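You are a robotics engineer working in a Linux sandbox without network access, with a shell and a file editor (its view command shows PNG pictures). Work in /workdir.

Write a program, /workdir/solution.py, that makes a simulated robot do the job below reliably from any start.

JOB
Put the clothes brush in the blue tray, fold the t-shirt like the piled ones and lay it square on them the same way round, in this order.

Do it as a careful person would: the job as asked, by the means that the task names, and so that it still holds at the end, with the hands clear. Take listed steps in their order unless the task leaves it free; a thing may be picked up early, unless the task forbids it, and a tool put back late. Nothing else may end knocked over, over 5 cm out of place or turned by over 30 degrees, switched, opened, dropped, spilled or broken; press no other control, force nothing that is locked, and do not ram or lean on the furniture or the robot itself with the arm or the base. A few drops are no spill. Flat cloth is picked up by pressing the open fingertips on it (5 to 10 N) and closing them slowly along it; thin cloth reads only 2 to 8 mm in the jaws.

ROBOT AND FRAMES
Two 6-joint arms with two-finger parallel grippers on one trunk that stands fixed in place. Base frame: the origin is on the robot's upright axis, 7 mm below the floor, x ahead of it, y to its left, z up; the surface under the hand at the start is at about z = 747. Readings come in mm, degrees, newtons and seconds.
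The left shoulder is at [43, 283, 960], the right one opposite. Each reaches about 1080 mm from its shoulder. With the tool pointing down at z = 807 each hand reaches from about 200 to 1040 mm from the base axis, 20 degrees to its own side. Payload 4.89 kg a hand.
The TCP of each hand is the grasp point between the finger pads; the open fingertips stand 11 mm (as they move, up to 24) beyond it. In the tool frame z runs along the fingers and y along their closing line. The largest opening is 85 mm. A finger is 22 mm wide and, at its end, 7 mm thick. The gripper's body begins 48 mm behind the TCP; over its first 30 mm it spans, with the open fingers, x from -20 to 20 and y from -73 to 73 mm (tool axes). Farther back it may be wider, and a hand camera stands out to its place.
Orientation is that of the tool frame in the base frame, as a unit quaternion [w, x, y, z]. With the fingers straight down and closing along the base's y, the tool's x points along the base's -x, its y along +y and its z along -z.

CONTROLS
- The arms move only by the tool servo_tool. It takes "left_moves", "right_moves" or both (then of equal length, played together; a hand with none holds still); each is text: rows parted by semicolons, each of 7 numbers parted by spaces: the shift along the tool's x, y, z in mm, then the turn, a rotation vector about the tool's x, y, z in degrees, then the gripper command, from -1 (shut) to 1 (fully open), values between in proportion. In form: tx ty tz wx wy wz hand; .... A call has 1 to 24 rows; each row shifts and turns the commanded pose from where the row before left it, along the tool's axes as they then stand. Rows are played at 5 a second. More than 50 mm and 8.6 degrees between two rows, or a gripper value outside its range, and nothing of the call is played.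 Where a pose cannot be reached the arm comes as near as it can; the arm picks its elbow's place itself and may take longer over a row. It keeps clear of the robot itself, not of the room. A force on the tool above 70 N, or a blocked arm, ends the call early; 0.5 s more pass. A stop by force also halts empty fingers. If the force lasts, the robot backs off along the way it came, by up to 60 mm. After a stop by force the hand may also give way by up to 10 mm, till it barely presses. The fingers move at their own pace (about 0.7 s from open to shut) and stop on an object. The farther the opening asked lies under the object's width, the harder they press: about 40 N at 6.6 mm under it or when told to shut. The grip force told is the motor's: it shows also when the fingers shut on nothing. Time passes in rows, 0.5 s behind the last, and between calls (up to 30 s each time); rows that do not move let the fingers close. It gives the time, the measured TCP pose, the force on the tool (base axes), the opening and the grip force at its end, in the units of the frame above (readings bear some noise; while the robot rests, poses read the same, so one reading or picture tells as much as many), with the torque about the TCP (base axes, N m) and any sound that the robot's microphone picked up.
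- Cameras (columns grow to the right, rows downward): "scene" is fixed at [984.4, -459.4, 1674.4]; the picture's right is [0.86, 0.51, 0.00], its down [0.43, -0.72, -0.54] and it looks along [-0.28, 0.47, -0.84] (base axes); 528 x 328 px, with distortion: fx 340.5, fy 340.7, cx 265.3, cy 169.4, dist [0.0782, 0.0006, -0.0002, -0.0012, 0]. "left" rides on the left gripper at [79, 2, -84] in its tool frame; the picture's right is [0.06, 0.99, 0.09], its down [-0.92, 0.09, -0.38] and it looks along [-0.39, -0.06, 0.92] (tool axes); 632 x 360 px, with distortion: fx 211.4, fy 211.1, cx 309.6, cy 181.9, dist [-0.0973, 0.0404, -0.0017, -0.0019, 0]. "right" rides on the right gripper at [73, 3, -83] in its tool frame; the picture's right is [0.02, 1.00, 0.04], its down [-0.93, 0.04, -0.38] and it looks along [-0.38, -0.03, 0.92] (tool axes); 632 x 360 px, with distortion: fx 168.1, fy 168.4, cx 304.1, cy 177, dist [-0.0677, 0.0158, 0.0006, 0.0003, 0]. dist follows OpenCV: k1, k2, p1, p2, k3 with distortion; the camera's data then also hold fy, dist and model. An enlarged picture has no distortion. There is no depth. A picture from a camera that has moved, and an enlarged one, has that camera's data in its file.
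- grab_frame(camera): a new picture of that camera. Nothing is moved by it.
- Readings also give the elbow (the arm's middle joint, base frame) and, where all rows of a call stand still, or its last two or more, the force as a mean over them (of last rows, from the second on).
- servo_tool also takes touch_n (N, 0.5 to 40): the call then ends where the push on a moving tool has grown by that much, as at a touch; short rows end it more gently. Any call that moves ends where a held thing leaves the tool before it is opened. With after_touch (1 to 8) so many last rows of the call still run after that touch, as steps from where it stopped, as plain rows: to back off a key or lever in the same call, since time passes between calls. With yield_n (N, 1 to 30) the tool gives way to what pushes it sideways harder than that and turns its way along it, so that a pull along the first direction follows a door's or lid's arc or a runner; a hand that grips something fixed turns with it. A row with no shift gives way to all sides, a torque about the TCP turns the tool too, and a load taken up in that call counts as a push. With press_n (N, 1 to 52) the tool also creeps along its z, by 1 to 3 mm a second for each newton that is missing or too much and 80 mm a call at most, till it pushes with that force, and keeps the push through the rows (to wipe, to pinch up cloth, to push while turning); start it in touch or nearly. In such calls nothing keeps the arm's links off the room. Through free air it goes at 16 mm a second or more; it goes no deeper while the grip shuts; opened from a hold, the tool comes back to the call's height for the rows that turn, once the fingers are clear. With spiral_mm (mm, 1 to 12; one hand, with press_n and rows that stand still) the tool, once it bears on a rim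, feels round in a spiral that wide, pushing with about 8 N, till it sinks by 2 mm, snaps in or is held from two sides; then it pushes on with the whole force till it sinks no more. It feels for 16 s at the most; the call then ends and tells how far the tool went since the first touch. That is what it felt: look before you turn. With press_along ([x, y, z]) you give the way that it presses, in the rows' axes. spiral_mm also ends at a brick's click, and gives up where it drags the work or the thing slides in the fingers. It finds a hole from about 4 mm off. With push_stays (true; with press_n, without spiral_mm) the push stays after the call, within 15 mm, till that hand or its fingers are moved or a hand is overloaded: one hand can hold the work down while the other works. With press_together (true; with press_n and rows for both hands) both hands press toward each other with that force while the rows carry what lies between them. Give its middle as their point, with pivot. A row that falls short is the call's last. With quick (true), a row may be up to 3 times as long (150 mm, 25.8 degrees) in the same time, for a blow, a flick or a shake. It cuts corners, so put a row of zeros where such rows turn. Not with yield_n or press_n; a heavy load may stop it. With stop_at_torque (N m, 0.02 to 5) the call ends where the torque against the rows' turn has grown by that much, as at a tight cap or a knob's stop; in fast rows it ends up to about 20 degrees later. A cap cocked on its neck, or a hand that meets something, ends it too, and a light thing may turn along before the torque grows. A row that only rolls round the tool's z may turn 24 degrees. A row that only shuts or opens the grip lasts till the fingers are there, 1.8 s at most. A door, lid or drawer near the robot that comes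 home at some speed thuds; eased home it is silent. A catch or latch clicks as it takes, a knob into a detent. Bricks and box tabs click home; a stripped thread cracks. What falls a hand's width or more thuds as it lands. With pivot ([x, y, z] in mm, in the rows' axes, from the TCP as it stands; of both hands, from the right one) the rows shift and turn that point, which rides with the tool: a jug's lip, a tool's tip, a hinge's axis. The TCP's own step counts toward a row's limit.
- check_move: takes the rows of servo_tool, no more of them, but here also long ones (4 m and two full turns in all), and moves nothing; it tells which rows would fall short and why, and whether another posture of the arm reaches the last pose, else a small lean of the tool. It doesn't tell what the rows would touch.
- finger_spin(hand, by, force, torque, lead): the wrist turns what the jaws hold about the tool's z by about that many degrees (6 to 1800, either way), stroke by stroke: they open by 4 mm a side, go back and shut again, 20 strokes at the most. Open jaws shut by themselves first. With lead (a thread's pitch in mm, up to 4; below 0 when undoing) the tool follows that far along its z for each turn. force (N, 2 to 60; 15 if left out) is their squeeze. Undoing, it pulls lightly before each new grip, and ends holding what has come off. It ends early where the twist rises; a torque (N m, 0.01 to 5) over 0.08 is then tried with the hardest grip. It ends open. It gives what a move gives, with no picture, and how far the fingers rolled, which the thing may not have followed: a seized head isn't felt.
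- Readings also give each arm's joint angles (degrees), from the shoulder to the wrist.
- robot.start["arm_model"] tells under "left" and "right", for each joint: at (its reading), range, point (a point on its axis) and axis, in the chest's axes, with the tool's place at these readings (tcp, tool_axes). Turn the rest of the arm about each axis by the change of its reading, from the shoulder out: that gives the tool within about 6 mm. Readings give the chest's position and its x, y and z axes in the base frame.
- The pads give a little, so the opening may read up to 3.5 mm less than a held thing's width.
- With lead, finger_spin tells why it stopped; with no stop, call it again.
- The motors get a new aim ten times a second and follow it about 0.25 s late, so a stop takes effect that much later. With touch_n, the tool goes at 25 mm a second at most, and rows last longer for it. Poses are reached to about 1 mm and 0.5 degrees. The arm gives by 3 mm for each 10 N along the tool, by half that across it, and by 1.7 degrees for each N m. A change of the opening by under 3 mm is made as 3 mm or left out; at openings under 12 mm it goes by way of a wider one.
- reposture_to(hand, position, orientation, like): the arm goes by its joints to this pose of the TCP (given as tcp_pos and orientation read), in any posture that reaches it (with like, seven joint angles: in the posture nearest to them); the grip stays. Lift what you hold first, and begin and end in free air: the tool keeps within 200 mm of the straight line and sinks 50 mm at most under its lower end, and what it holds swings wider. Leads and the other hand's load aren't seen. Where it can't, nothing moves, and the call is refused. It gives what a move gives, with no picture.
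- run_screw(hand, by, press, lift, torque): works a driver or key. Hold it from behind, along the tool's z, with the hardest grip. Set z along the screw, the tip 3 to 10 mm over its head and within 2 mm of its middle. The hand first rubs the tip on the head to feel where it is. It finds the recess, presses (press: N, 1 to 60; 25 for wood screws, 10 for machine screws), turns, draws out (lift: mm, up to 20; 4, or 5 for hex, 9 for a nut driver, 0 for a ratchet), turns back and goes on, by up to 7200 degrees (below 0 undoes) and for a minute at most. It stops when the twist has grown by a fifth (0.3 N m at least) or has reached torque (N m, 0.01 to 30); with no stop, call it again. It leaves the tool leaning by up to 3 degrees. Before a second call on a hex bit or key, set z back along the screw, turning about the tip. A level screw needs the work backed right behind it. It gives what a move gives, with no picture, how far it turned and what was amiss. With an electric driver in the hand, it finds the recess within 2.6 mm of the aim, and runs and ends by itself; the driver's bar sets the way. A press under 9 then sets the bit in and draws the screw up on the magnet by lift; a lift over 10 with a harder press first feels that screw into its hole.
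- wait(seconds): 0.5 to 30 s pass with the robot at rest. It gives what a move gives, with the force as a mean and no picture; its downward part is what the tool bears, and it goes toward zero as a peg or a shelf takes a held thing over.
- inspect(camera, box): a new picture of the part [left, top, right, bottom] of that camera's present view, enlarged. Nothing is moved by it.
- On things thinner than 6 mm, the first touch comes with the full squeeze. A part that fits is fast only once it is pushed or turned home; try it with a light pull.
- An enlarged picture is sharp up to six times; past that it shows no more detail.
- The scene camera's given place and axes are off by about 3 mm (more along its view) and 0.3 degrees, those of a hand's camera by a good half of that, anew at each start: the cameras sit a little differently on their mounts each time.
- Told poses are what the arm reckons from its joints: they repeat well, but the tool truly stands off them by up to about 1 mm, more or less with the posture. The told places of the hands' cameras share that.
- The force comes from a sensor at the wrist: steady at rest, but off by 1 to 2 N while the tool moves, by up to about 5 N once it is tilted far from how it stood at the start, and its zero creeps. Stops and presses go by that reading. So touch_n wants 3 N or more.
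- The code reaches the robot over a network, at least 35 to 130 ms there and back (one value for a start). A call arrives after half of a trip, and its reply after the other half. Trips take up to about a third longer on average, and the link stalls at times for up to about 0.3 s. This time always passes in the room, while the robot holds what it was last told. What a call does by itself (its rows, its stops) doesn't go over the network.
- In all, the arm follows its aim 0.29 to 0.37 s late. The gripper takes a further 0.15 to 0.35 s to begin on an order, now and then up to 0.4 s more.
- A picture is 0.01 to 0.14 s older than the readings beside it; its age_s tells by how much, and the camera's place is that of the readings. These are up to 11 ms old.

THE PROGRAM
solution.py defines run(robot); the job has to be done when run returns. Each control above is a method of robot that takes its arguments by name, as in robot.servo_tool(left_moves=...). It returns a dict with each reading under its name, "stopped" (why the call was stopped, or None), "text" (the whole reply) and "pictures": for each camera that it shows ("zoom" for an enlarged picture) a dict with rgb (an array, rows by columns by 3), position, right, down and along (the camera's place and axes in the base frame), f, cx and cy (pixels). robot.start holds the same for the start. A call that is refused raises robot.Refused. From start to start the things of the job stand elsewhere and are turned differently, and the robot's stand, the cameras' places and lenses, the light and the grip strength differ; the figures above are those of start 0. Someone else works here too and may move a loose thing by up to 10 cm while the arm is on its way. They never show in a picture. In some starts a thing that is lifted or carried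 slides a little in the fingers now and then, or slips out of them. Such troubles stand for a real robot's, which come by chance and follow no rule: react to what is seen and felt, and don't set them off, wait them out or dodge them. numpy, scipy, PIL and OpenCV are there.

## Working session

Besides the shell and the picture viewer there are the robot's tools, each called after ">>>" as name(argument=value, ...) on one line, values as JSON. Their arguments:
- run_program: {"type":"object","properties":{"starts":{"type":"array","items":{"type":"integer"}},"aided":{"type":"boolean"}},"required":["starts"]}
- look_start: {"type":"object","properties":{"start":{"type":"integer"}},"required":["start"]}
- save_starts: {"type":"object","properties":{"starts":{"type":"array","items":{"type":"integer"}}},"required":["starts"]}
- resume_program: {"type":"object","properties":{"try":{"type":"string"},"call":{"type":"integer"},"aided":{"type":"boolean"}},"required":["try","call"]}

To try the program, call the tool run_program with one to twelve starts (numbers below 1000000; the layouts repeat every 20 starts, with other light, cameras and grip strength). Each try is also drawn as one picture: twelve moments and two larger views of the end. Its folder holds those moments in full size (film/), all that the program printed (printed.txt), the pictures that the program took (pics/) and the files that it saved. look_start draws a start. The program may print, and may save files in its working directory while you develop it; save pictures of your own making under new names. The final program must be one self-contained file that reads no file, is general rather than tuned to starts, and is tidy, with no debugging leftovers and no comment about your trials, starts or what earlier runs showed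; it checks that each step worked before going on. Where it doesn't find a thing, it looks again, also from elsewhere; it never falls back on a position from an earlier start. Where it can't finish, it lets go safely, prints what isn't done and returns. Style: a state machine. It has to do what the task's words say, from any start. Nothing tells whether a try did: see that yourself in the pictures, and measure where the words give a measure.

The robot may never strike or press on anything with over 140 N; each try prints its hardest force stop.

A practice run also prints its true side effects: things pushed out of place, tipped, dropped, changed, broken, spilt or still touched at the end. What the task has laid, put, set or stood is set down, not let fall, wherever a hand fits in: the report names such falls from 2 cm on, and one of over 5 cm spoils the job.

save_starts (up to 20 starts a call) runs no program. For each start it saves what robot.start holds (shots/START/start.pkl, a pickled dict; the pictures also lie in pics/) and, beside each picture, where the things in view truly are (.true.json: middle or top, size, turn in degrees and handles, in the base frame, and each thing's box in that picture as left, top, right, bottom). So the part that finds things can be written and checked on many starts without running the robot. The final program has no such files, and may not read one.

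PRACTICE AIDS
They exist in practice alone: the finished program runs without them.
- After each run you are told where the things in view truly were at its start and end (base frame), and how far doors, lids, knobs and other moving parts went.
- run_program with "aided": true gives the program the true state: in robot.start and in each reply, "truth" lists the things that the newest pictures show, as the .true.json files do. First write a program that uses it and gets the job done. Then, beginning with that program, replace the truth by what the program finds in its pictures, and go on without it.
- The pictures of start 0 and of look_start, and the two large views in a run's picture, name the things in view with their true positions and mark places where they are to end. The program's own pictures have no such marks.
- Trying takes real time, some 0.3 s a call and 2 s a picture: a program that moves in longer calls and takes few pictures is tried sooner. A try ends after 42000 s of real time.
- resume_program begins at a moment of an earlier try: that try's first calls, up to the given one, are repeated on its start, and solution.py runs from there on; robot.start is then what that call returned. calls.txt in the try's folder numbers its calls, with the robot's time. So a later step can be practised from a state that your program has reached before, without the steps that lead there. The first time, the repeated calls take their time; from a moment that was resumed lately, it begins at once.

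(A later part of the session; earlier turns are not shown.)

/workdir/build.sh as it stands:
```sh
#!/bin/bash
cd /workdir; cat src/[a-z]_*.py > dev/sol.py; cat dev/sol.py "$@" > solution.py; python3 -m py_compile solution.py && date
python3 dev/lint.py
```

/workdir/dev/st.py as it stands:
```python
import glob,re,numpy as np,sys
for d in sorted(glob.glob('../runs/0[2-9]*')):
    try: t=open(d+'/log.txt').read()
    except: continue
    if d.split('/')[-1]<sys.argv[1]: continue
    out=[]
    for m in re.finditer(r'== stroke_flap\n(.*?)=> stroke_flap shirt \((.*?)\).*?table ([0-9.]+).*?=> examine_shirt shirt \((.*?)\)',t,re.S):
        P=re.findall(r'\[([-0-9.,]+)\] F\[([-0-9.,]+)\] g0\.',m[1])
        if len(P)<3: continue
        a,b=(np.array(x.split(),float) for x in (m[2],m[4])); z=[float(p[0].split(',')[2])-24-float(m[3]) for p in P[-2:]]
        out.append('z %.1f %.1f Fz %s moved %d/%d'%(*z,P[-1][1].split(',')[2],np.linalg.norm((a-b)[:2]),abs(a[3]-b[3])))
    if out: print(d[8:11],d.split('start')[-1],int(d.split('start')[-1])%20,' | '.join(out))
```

>>> run_program(starts=[660,661,663,664,665,667,668,669,671,673,676,679], aided=true)

```text
start 660: the program ran to its end; ended at 264 s after 152 calls; force stops 0; side effects: none; picture: runs/038_start660/film.png
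truly, at the start (base frame, mm): clothes brush middle [637.0, -349.0, 764.0], turned -18.0 degrees; blue tray top [901.0, 373.0, 751.0], turned -109.0 degrees; yellow t-shirt middle [725.0, -48.0, 750.0], its own corners (two of the hem, then the upper outer ends) [[484.0, 137.0, 749.0], [463.0, -222.0, 749.0], [719.0, -144.0, 757.0], [876.0, 208.0, 749.0]], the middle of its top edge [949.0, -74.0, 749.0], 93% lying open; folded yellow t-shirt middle [624.0, 350.0, 799.0], turned -79.0 degrees; folded yellow t-shirt middle [630.0, 349.0, 778.0], turned -78.0 degrees; folded yellow t-shirt middle [635.0, 356.0, 757.0], turned -81.0 degrees; blue tray middle [901.0, 373.0, 759.0], turned -109.0 degrees
truly, at the end (base frame, mm): clothes brush middle [902.0, 373.0, 769.0], turned 71.0 degrees; blue tray top [901.0, 373.0, 751.0], turned -109.0 degrees; yellow t-shirt middle [621.0, 348.0, 822.0], its own corners (two of the hem, then the upper outer ends) [[722.0, 393.0, 824.0], [711.0, 321.0, 837.0], [666.0, 338.0, 815.0], [662.0, 359.0, 813.0]], the middle of its top edge [738.0, 357.0, 818.0], 27% lying open
truly, parts that move: brown carton right wall turns from 90 (shut) to 0 (open) degrees: 2 at the start, 2 to 2 on the way, 2 at the end; brown carton right top flap turns from 90 (shut) to 0 (open) degrees: -0 at the start, -0 to -0 on the way, -0 at the end; brown carton back wall turns from 90 (shut) to 0 (open) degrees: 178 at the start, 178 to 178 on the way, 178 at the end; brown carton back bottom flap turns from 90 (shut) to 0 (open) degrees: 0 at the start, 0 to 0 on the way, 0 at the end; brown carton back top flap turns from 90 (shut) to 0 (open) degrees: 0 at the start, 0 to 0 on the way, 0 at the end
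real 1859

start 661: the program ran to its end; ended at 225 s after 134 calls; force stops 0; side effects: none; picture: runs/038_start661/film.png
truly, at the start (base frame, mm): clothes brush middle [291.0, -325.0, 751.0], turned -26.0 degrees; blue tray top [641.0, 346.0, 738.0], turned -107.0 degrees; yellow t-shirt middle [484.0, -92.0, 737.0], its own corners (two of the hem, then the upper outer ends) [[231.0, 101.0, 736.0], [224.0, -263.0, 736.0], [610.0, -361.0, 736.0], [530.0, -5.0, 747.0]], the middle of its top edge [710.0, -89.0, 736.0], 98% lying open; folded yellow t-shirt middle [395.0, 313.0, 786.0], turned -114.0 degrees; folded yellow t-shirt middle [394.0, 306.0, 765.0], turned -113.0 degrees; folded yellow t-shirt middle [402.0, 311.0, 744.0], turned -115.0 degrees; blue tray middle [641.0, 346.0, 746.0], turned -107.0 degrees
truly, at the end (base frame, mm): clothes brush middle [642.0, 345.0, 756.0], turned -107.0 degrees; blue tray top [641.0, 346.0, 738.0], turned -107.0 degrees; yellow t-shirt middle [380.0, 319.0, 809.0], its own corners (two of the hem, then the upper outer ends) [[513.0, 314.0, 802.0], [445.0, 221.0, 816.0], [416.0, 284.0, 804.0], [439.0, 328.0, 802.0]], the middle of its top edge [487.0, 267.0, 804.0], 27% lying open; red tape gun middle [406.0, 690.0, 763.0], turned -24.0 degrees
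real 1833

start 663: the program ran to its end; ended at 219 s after 133 calls; force stops 0; side effects: none; picture: runs/038_start663/film.png
truly, at the start (base frame, mm): clothes brush middle [592.0, -329.0, 759.0], turned 4.0 degrees; blue tray top [745.0, 353.0, 745.0], turned -80.0 degrees; yellow t-shirt middle [635.0, -106.0, 744.0], its own corners (two of the hem, then the upper outer ends) [[357.0, 38.0, 743.0], [401.0, -322.0, 744.0], [739.0, -219.0, 772.0], [732.0, 174.0, 743.0]], the middle of its top edge [858.0, -86.0, 743.0], 98% lying open; folded yellow t-shirt middle [501.0, 292.0, 793.0], turned -71.0 degrees; folded yellow t-shirt middle [507.0, 293.0, 772.0], turned -70.0 degrees; folded yellow t-shirt middle [511.0, 300.0, 751.0], turned -72.0 degrees; blue tray middle [745.0, 353.0, 753.0], turned -80.0 degrees
truly, at the end (base frame, mm): clothes brush middle [747.0, 352.0, 764.0], turned -79.0 degrees; blue tray top [745.0, 353.0, 745.0], turned -80.0 degrees; yellow t-shirt middle [488.0, 289.0, 817.0], its own corners (two of the hem, then the upper outer ends) [[575.0, 375.0, 812.0], [599.0, 298.0, 813.0], [539.0, 303.0, 808.0], [518.0, 305.0, 808.0]], the middle of its top edge [605.0, 328.0, 805.0], 28% lying open; red tape gun middle [495.0, 601.0, 770.0], turned 27.0 degrees
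truly, parts that move: brown carton back bottom flap turns from 90 (shut) to 0 (open) degrees: 0 at the start, 0 to 0 on the way, 0 at the end
real 1675

start 664: the program ran to its end; ended at 222 s after 133 calls; force stops 0; side effects: none; picture: runs/038_start664/film.png
truly, at the start (base frame, mm): clothes brush middle [508.0, -327.0, 762.0], turned 164.0 degrees; blue tray top [699.0, 394.0, 749.0], turned -73.0 degrees; yellow t-shirt middle [550.0, -46.0, 748.0], its own corners (two of the hem, then the upper outer ends) [[394.0, 40.0, 769.0], [285.0, -221.0, 747.0], [670.0, -322.0, 747.0], [681.0, 227.0, 747.0]], the middle of its top edge [773.0, -49.0, 746.0], 100% lying open; folded yellow t-shirt middle [426.0, 337.0, 797.0], turned -87.0 degrees; folded yellow t-shirt middle [432.0, 335.0, 776.0], turned -86.0 degrees; folded yellow t-shirt middle [437.0, 340.0, 755.0], turned -88.0 degrees; blue tray middle [699.0, 394.0, 757.0], turned -73.0 degrees
truly, at the end (base frame, mm): clothes brush middle [698.0, 393.0, 767.0], turned 107.0 degrees; blue tray top [699.0, 394.0, 749.0], turned -73.0 degrees; yellow t-shirt middle [408.0, 332.0, 820.0], its own corners (two of the hem, then the upper outer ends) [[525.0, 393.0, 816.0], [503.0, 282.0, 822.0], [459.0, 283.0, 816.0], [447.0, 329.0, 815.0]], the middle of its top edge [530.0, 327.0, 809.0], 27% lying open
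truly, parts that move: brown carton right wall turns from 90 (shut) to 0 (open) degrees: 2 at the start, 2 to 2 on the way, 2 at the end; brown carton right top flap turns from 90 (shut) to 0 (open) degrees: -0 at the start, -0 to -0 on the way, -0 at the end; brown carton right bottom flap turns from 90 (shut) to 0 (open) degrees: -0 at the start, -0 to -0 on the way, -0 at the end; brown carton back wall turns from 90 (shut) to 0 (open) degrees: 178 at the start, 178 to 178 on the way, 178 at the end; brown carton back top flap turns from 90 (shut) to 0 (open) degrees: 0 at the start, 0 to 0 on the way, 0 at the end; brown carton back bottom flap turns from 90 (shut) to 0 (open) degrees: 0 at the start, 0 to 0 on the way, 0 at the end
real 1678

start 665: the program ran to its end; ended at 221 s after 134 calls; force stops 0; side effects: none; picture: runs/038_start665/film.png
truly, at the start (base frame, mm): clothes brush middle [475.0, -207.0, 767.0], turned 19.0 degrees; blue tray top [632.0, 501.0, 754.0], turned -77.0 degrees; yellow t-shirt middle [518.0, 45.0, 752.0], its own corners (two of the hem, then the upper outer ends) [[245.0, 201.0, 751.0], [281.0, -162.0, 752.0], [679.0, -208.0, 751.0], [625.0, 324.0, 757.0]], the middle of its top edge [692.0, 52.0, 771.0], 99% lying open; folded yellow t-shirt middle [345.0, 429.0, 801.0], turned -89.0 degrees; blue tray middle [632.0, 501.0, 761.0], turned -77.0 degrees; folded yellow t-shirt middle [348.0, 420.0, 780.0], turned -88.0 degrees; folded yellow t-shirt middle [353.0, 425.0, 760.0], turned -90.0 degrees
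truly, at the end (base frame, mm): clothes brush middle [636.0, 501.0, 772.0], turned -77.0 degrees; blue tray top [632.0, 501.0, 754.0], turned -77.0 degrees; yellow t-shirt middle [325.0, 427.0, 823.0], its own corners (two of the hem, then the upper outer ends) [[442.0, 445.0, 820.0], [433.0, 380.0, 820.0], [382.0, 400.0, 816.0], [363.0, 414.0, 816.0]], the middle of its top edge [447.0, 436.0, 819.0], 27% lying open
truly, parts that move: brown carton back wall turns from 90 (shut) to 0 (open) degrees: 178 at the start, 178 to 178 on the way, 178 at the end; brown carton back top flap turns from 90 (shut) to 0 (open) degrees: 0 at the start, 0 to 0 on the way, 0 at the end; brown carton back bottom flap turns from 90 (shut) to 0 (open) degrees: 0 at the start, 0 to 0 on the way, 0 at the end
real 1748

start 667: the program ran to its end; ended at 226 s after 134 calls; force stops 0; side effects: none; picture: runs/038_start667/film.png
truly, at the start (base frame, mm): clothes brush middle [387.0, -285.0, 755.0], turned 22.0 degrees; blue tray top [650.0, 372.0, 742.0], turned -98.0 degrees; yellow t-shirt middle [508.0, -37.0, 741.0], its own corners (two of the hem, then the upper outer ends) [[240.0, 135.0, 741.0], [437.0, -142.0, 759.0], [627.0, -313.0, 739.0], [628.0, 235.0, 740.0]], the middle of its top edge [724.0, -40.0, 739.0], 94% lying open; folded yellow t-shirt middle [409.0, 359.0, 789.0], turned -90.0 degrees; folded yellow t-shirt middle [415.0, 354.0, 769.0], turned -88.0 degrees; folded yellow t-shirt middle [417.0, 358.0, 748.0], turned -91.0 degrees; blue tray middle [650.0, 372.0, 750.0], turned -98.0 degrees
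truly, at the end (base frame, mm): clothes brush middle [652.0, 374.0, 760.0], turned -98.0 degrees; blue tray top [650.0, 372.0, 742.0], turned -98.0 degrees; yellow t-shirt middle [405.0, 362.0, 811.0], its own corners (two of the hem, then the upper outer ends) [[515.0, 401.0, 808.0], [527.0, 311.0, 811.0], [448.0, 354.0, 805.0], [465.0, 398.0, 809.0]], the middle of its top edge [522.0, 347.0, 802.0], 27% lying open; red tape gun middle [375.0, 677.0, 767.0], turned -11.0 degrees
truly, parts that move: brown carton back wall turns from 90 (shut) to 0 (open) degrees: 178 at the start, 178 to 178 on the way, 178 at the end; brown carton back bottom flap turns from 90 (shut) to 0 (open) degrees: 0 at the start, 0 to 0 on the way, 0 at the end
real 1902

start 668: the program ran to its end; ended at 214 s after 134 calls; force stops 0; side effects: none; picture: runs/038_start668/film.png
truly, at the start (base frame, mm): clothes brush middle [407.0, -338.0, 754.0], turned 4.0 degrees; blue tray top [725.0, 383.0, 741.0], turned -100.0 degrees; yellow t-shirt middle [569.0, -64.0, 740.0], its own corners (two of the hem, then the upper outer ends) [[307.0, 100.0, 738.0], [322.0, -261.0, 739.0], [598.0, -174.0, 746.0], [691.0, 207.0, 739.0]], the middle of its top edge [795.0, -65.0, 738.0], 97% lying open; folded yellow t-shirt middle [488.0, 343.0, 789.0], turned -76.0 degrees; folded yellow t-shirt middle [494.0, 343.0, 768.0], turned -75.0 degrees; folded yellow t-shirt middle [499.0, 351.0, 747.0], turned -78.0 degrees; blue tray middle [725.0, 383.0, 749.0], turned -100.0 degrees
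truly, at the end (base frame, mm): clothes brush middle [728.0, 385.0, 759.0], turned 81.0 degrees; blue tray top [725.0, 383.0, 741.0], turned -100.0 degrees; yellow t-shirt middle [474.0, 343.0, 812.0], its own corners (two of the hem, then the upper outer ends) [[576.0, 385.0, 803.0], [601.0, 323.0, 804.0], [517.0, 340.0, 804.0], [505.0, 362.0, 803.0]], the middle of its top edge [592.0, 369.0, 801.0], 26% lying open; red tape gun middle [463.0, 709.0, 766.0], turned -33.0 degrees
truly, parts that move: brown carton back top flap turns from 90 (shut) to 0 (open) degrees: 0 at the start, 0 to 0 on the way, 0 at the end; brown carton back wall turns from 90 (shut) to 0 (open) degrees: 178 at the start, 178 to 178 on the way, 178 at the end; brown carton back bottom flap turns from 90 (shut) to 0 (open) degrees: 0 at the start, 0 to 0 on the way, 0 at the end
real 1720

start 669: the program ran to its end; ended at 222 s after 135 calls; force stops 0; side effects: none; picture: runs/038_start669/film.png
truly, at the start (base frame, mm): clothes brush middle [344.0, -238.0, 759.0], turned 12.0 degrees; blue tray top [687.0, 417.0, 745.0], turned -107.0 degrees; yellow t-shirt middle [495.0, -16.0, 744.0], its own corners (two of the hem, then the upper outer ends) [[237.0, 171.0, 743.0], [237.0, -191.0, 743.0], [624.0, -283.0, 743.0], [567.0, 85.0, 756.0]], the middle of its top edge [718.0, -8.0, 743.0], 98% lying open; folded yellow t-shirt middle [410.0, 437.0, 793.0], turned -69.0 degrees; folded yellow t-shirt middle [416.0, 432.0, 772.0], turned -68.0 degrees; folded yellow t-shirt middle [419.0, 441.0, 751.0], turned -71.0 degrees; blue tray middle [687.0, 417.0, 753.0], turned -107.0 degrees
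truly, at the end (base frame, mm): clothes brush middle [686.0, 417.0, 764.0], turned -107.0 degrees; blue tray top [687.0, 417.0, 745.0], turned -107.0 degrees; yellow t-shirt middle [407.0, 436.0, 817.0], its own corners (two of the hem, then the upper outer ends) [[491.0, 519.0, 807.0], [509.0, 430.0, 822.0], [454.0, 444.0, 808.0], [441.0, 447.0, 808.0]], the middle of its top edge [526.0, 470.0, 804.0], 28% lying open; red tape gun middle [404.0, 694.0, 770.0], turned -22.0 degrees
truly, parts that move: brown carton back bottom flap turns from 90 (shut) to 0 (open) degrees: 0 at the start, 0 to 0 on the way, 0 at the end
real 1736

start 671: the program ran to its end; ended at 222 s after 134 calls; force stops 0; side effects: none; picture: runs/038_start671/film.png
truly, at the start (base frame, mm): clothes brush middle [367.0, -206.0, 754.0], turned -9.0 degrees; blue tray top [692.0, 428.0, 741.0], turned -95.0 degrees; yellow t-shirt middle [529.0, 21.0, 739.0], its own corners (two of the hem, then the upper outer ends) [[269.0, 203.0, 738.0], [408.0, -15.0, 751.0], [650.0, -257.0, 739.0], [656.0, 291.0, 739.0]], the middle of its top edge [750.0, 16.0, 738.0], 100% lying open; blue tray middle [692.0, 428.0, 749.0], turned -95.0 degrees; folded yellow t-shirt middle [421.0, 418.0, 789.0], turned -115.0 degrees; folded yellow t-shirt middle [420.0, 412.0, 768.0], turned -114.0 degrees; folded yellow t-shirt middle [428.0, 417.0, 747.0], turned -117.0 degrees
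truly, at the end (base frame, mm): clothes brush middle [692.0, 432.0, 759.0], turned 85.0 degrees; blue tray top [692.0, 428.0, 741.0], turned -95.0 degrees; yellow t-shirt middle [401.0, 428.0, 814.0], its own corners (two of the hem, then the upper outer ends) [[516.0, 426.0, 804.0], [478.0, 356.0, 803.0], [426.0, 411.0, 804.0], [442.0, 425.0, 804.0]], the middle of its top edge [514.0, 371.0, 800.0], 28% lying open; red tape gun middle [448.0, 707.0, 766.0], turned 11.0 degrees
real 1827

start 673: the program ran to its end; ended at 220 s after 134 calls; force stops 0; side effects: none; picture: runs/038_start673/film.png
truly, at the start (base frame, mm): clothes brush middle [335.0, -276.0, 766.0], turned 7.0 degrees; blue tray top [706.0, 414.0, 753.0], turned -88.0 degrees; yellow t-shirt middle [505.0, -19.0, 752.0], its own corners (two of the hem, then the upper outer ends) [[264.0, 180.0, 751.0], [236.0, -183.0, 751.0], [537.0, -154.0, 772.0], [658.0, 238.0, 751.0]], the middle of its top edge [728.0, -45.0, 751.0], 99% lying open; blue tray middle [706.0, 414.0, 761.0], turned -88.0 degrees; folded yellow t-shirt middle [449.0, 433.0, 801.0], turned -112.0 degrees; folded yellow t-shirt middle [448.0, 420.0, 780.0], turned -110.0 degrees; folded yellow t-shirt middle [455.0, 426.0, 759.0], turned -113.0 degrees
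truly, at the end (base frame, mm): clothes brush middle [707.0, 414.0, 771.0], turned 92.0 degrees; blue tray top [706.0, 414.0, 753.0], turned -88.0 degrees; yellow t-shirt middle [429.0, 436.0, 826.0], its own corners (two of the hem, then the upper outer ends) [[532.0, 438.0, 816.0], [505.0, 341.0, 817.0], [470.0, 427.0, 815.0], [487.0, 445.0, 819.0]], the middle of its top edge [542.0, 388.0, 813.0], 28% lying open
truly, parts that move: brown carton right wall turns from 90 (shut) to 0 (open) degrees: 2 at the start, 2 to 2 on the way, 2 at the end; brown carton right bottom flap turns from 90 (shut) to 0 (open) degrees: -0 at the start, -0 to -0 on the way, -0 at the end; brown carton back top flap turns from 90 (shut) to 0 (open) degrees: 0 at the start, 0 to 0 on the way, 0 at the end; brown carton back wall turns from 90 (shut) to 0 (open) degrees: 178 at the start, 178 to 178 on the way, 178 at the end; brown carton back bottom flap turns from 90 (shut) to 0 (open) degrees: 0 at the start, 0 to 0 on the way, 0 at the end
real 1796

start 676: the program ran to its end; ended at 223 s after 135 calls; force stops 0; side effects: none; picture: runs/038_start676/film.png
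truly, at the start (base frame, mm): clothes brush middle [361.0, -255.0, 762.0], turned -16.0 degrees; blue tray top [748.0, 367.0, 749.0], turned -103.0 degrees; yellow t-shirt middle [559.0, -33.0, 747.0], its own corners (two of the hem, then the upper outer ends) [[303.0, 156.0, 746.0], [441.0, -123.0, 773.0], [670.0, -313.0, 747.0], [694.0, 235.0, 747.0]], the middle of its top edge [778.0, -44.0, 746.0], 99% lying open; folded yellow t-shirt middle [492.0, 413.0, 797.0], turned -86.0 degrees; folded yellow t-shirt middle [498.0, 412.0, 776.0], turned -85.0 degrees; folded yellow t-shirt middle [504.0, 417.0, 755.0], turned -87.0 degrees; blue tray middle [748.0, 367.0, 757.0], turned -103.0 degrees
truly, at the end (base frame, mm): clothes brush middle [751.0, 365.0, 767.0], turned -103.0 degrees; blue tray top [748.0, 367.0, 749.0], turned -103.0 degrees; yellow t-shirt middle [484.0, 412.0, 819.0], its own corners (two of the hem, then the upper outer ends) [[594.0, 465.0, 813.0], [585.0, 378.0, 812.0], [525.0, 393.0, 812.0], [519.0, 431.0, 812.0]], the middle of its top edge [611.0, 409.0, 808.0], 28% lying open; red tape gun middle [451.0, 685.0, 774.0], turned 34.0 degrees
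truly, parts that move: brown carton right top flap turns from 90 (shut) to 0 (open) degrees: -0 at the start, -0 to -0 on the way, -0 at the end; brown carton right wall turns from 90 (shut) to 0 (open) degrees: 2 at the start, 2 to 2 on the way, 2 at the end; brown carton back top flap turns from 90 (shut) to 0 (open) degrees: 0 at the start, 0 to 0 on the way, 0 at the end; brown carton back wall turns from 90 (shut) to 0 (open) degrees: 178 at the start, 178 to 178 on the way, 178 at the end; brown carton back bottom flap turns from 90 (shut) to 0 (open) degrees: 0 at the start, 0 to 0 on the way, 0 at the end
real 1715

start 679: the program ran to its end; ended at 261 s after 161 calls; force stops 0; side effects: none; picture: runs/038_start679/film.png
truly, at the start (base frame, mm): clothes brush middle [604.0, -369.0, 765.0], turned 17.0 degrees; blue tray top [843.0, 369.0, 752.0], turned -85.0 degrees; yellow t-shirt middle [710.0, -95.0, 751.0], its own corners (two of the hem, then the upper outer ends) [[445.0, 68.0, 749.0], [472.0, -296.0, 750.0], [835.0, -349.0, 765.0], [828.0, 184.0, 750.0]], the middle of its top edge [814.0, -76.0, 753.0], 91% lying open; folded yellow t-shirt middle [573.0, 328.0, 799.0], turned -63.0 degrees; folded yellow t-shirt middle [580.0, 322.0, 778.0], turned -62.0 degrees; folded yellow t-shirt middle [582.0, 332.0, 758.0], turned -65.0 degrees; blue tray middle [843.0, 369.0, 759.0], turned -85.0 degrees
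truly, at the end (base frame, mm): clothes brush middle [843.0, 366.0, 770.0], turned -85.0 degrees; blue tray top [843.0, 369.0, 752.0], turned -85.0 degrees; yellow t-shirt middle [575.0, 320.0, 821.0], its own corners (two of the hem, then the upper outer ends) [[651.0, 392.0, 820.0], [683.0, 325.0, 819.0], [638.0, 333.0, 814.0], [617.0, 351.0, 817.0]], the middle of its top edge [680.0, 380.0, 810.0], 28% lying open
truly, parts that move: brown carton right top flap turns from 90 (shut) to 0 (open) degrees: -0 at the start, -0 to -0 on the way, -0 at the end; brown carton back bottom flap turns from 90 (shut) to 0 (open) degrees: 0 at the start, 0 to 0 on the way, 0 at the end; brown carton back top flap turns from 90 (shut) to 0 (open) degrees: 0 at the start, 0 to 0 on the way, 0 at the end
real 1845
```

```bash
cd /workdir/dev; python3 pk.py packet,top 038 | sed 's/| hang[^|]*| packet[^|]*//'; python3 vw.py 038; python3 st.py 038 | cut -c5-
```

```text
660 | hang n191 h204,192 w57 g7,7 | top a-109 b-97..97 neck(113 -15) hem(104 24)(80 -45) top37
661 | hang n194 h203,192 w94 g6,8 | top a-121 b-103..103 neck(103 -5) hem(107 49)(83 -64) top45
663 | hang n199 h196,197 w77 g7,6 | top a-126 b-110..114 neck(110 0) hem(97 54)(95 -26) top37
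664 | hang n198 h209,192 w105 g7,9 | top a-135 b-110..103 neck(103 -15) hem(102 51)(74 -59) top43
665 | hang n188 h206,188 w63 g7,8 | top a-117 b-99..103 neck(102 5) hem(97 14)(87 -51) top45
667 | hang n196 h201,210 w97 g7,7 | top a-111 b-99..104 neck(113 -12) hem(106 42)(118 -48) top38
668 | hang n185 h190,197 w67 g8,7 | top a-120 b-96..99 neck(107 0) hem(96 19)(105 -47) top38
669 | hang n200 h206,199 w76 g7,7 | top a-117 b-105..104 neck(119 -11) hem(104 47)(89 -43) top39
671 | hang n197 h188,189 w77 g8,6 | top a-123 b-100..105 neck(104 -3) hem(83 47)(78 -32) top44
673 | hang n198 h183,192 w97 g7,7 | top a-124 b-105..94 neck(103 -7) hem(75 36)(86 -64) top43
676 | hang n196 h206,190 w87 g7,8 | top a-121 b-110..97 neck(118 -12) hem(105 45)(90 -41) top39
679 | hang n190 h198,190 w80 g7,8 | top a-108 b-113..97 neck(119 -2) hem(99 22)(97 -53) top38
660 8.4,7.2 8.8,8.4 | pk L256(-126..130) W219(-113..106) 199/208/216 | top L243(-122..121) W212(-110..102) 187/200/212
661 6.7,7.5 6.7,8.4 | pk L247(-125..122) W210(-101..109) 188/204/210 | top L241(-132..109) W219(-115..104) 187/205/213
663 7.0,6.7 7.8,7.0 | pk L256(-138..118) W223(-111..112) 193/208/221 | top L253(-138..115) W228(-115..113) 192/217/226
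664 8.0,9.7 7.6,9.7 | pk L253(-132..121) W223(-107..116) 195/210/218 | top L259(-141..118) W213(-113..100) 192/207/211
665 7.7,7.2 8.0,8.3 | pk L240(-118..122) W218(-110..108) 200/206/218 | top L243(-133..110) W216(-111..105) 192/213/210
667 8.5,7.9 7.6,8.5 | pk L244(-122..122) W220(-109..111) 195/209/218 | top L241(-115..126) W213(-102..111) 196/205/210
668 8.2,7.4 9.0,8.6 | pk L237(-109..128) W218(-112..106) 191/196/218 | top L244(-126..118) W215(-104..111) 190/200/214
669 7.2,8.1 7.5,7.5 | pk L257(-136..121) W222(-111..111) 203/210/218 | top L249(-124..125) W216(-107..109) 190/205/215
671 6.9,8.1 8.4,7.2 | pk L258(-141..117) W226(-107..119) 197/214/216 | top L252(-140..112) W218(-107..111) 197/215/218
673 7.3,7.3 8.2,7.9 | pk L260(-139..121) W218(-115..103) 194/206/211 | top L256(-141..115) W217(-115..102) 196/209/217
676 7.2,8.1 8.4,9.6 | pk L249(-127..122) W216(-105..111) 196/202/211 | top L248(-122..126) W217(-112..105) 193/206/215
679 8.8,7.3 9.2,8.8 | pk L242(-117..125) W229(-118..111) 201/210/228 | top L241(-119..122) W217(-118..99) 198/211/214
660 0 z 6.6 5.6 Fz 0.9 moved 2/0
661 1 z 6.6 7.1 Fz -0.2 moved 5/0
663 3 z 6.5 6.5 Fz 0.1 moved 1/0
664 4 z 6.1 7.2 Fz -0.5 moved 0/0
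665 5 z 7.0 6.3 Fz -0.1 moved 1/0
667 7 z 6.5 7.7 Fz 0.4 moved 0/0
668 8 z 6.7 7.0 Fz -0.1 moved 1/0
669 9 z 5.9 5.8 Fz 0.7 moved 1/0
671 11 z 6.6 6.3 Fz -0.2 moved 0/0
673 13 z 6.8 7.1 Fz 0.2 moved 1/0
676 16 z 6.1 7.2 Fz -0.1 moved 0/0
679 19 z 7.5 7.1 Fz -0.7 moved 1/0
```

View /workdir/dev/sheet.png

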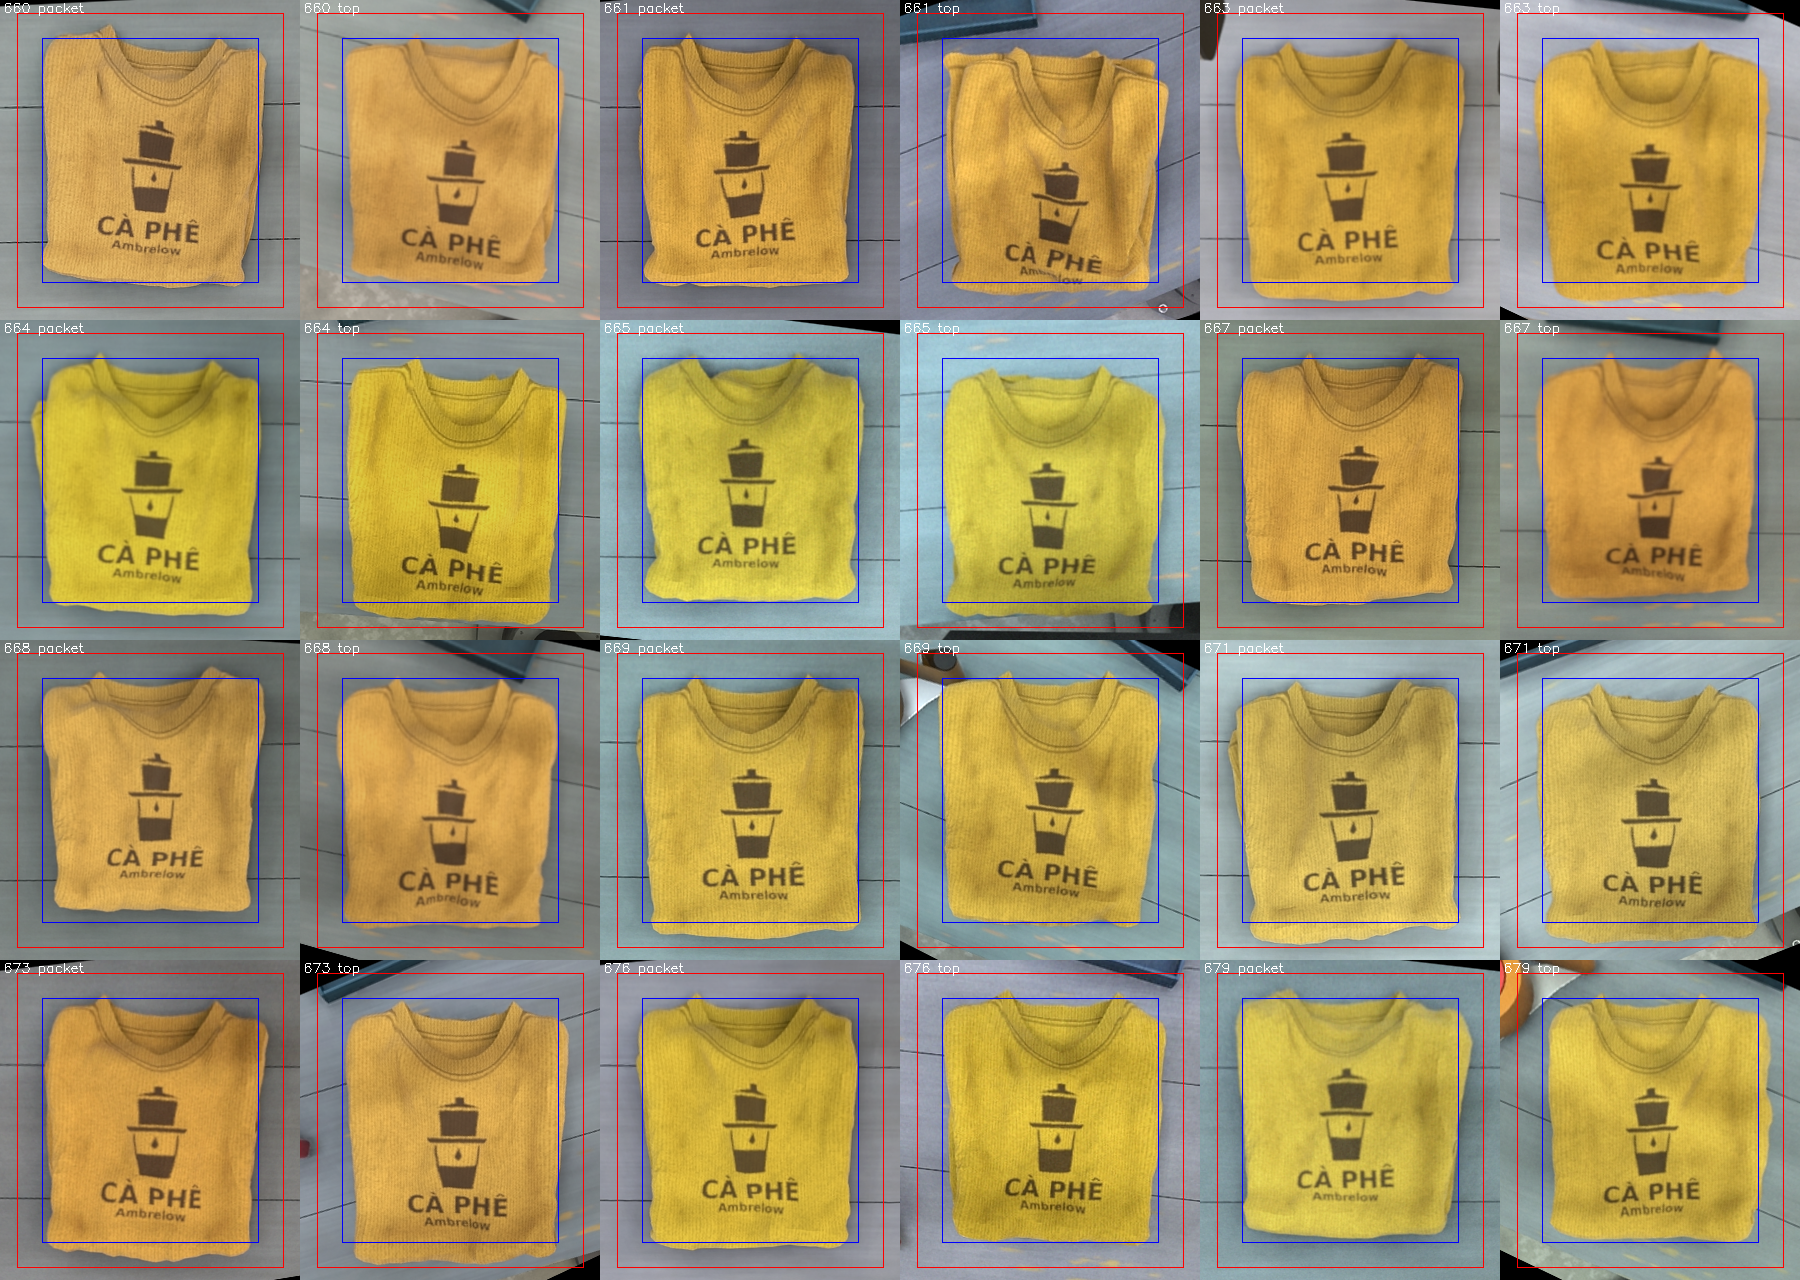

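```bash
cd /workdir; mkdir -p dev/src_038; cp src/* dev/src_038/; ./build.sh
```

```text
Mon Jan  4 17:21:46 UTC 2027
```

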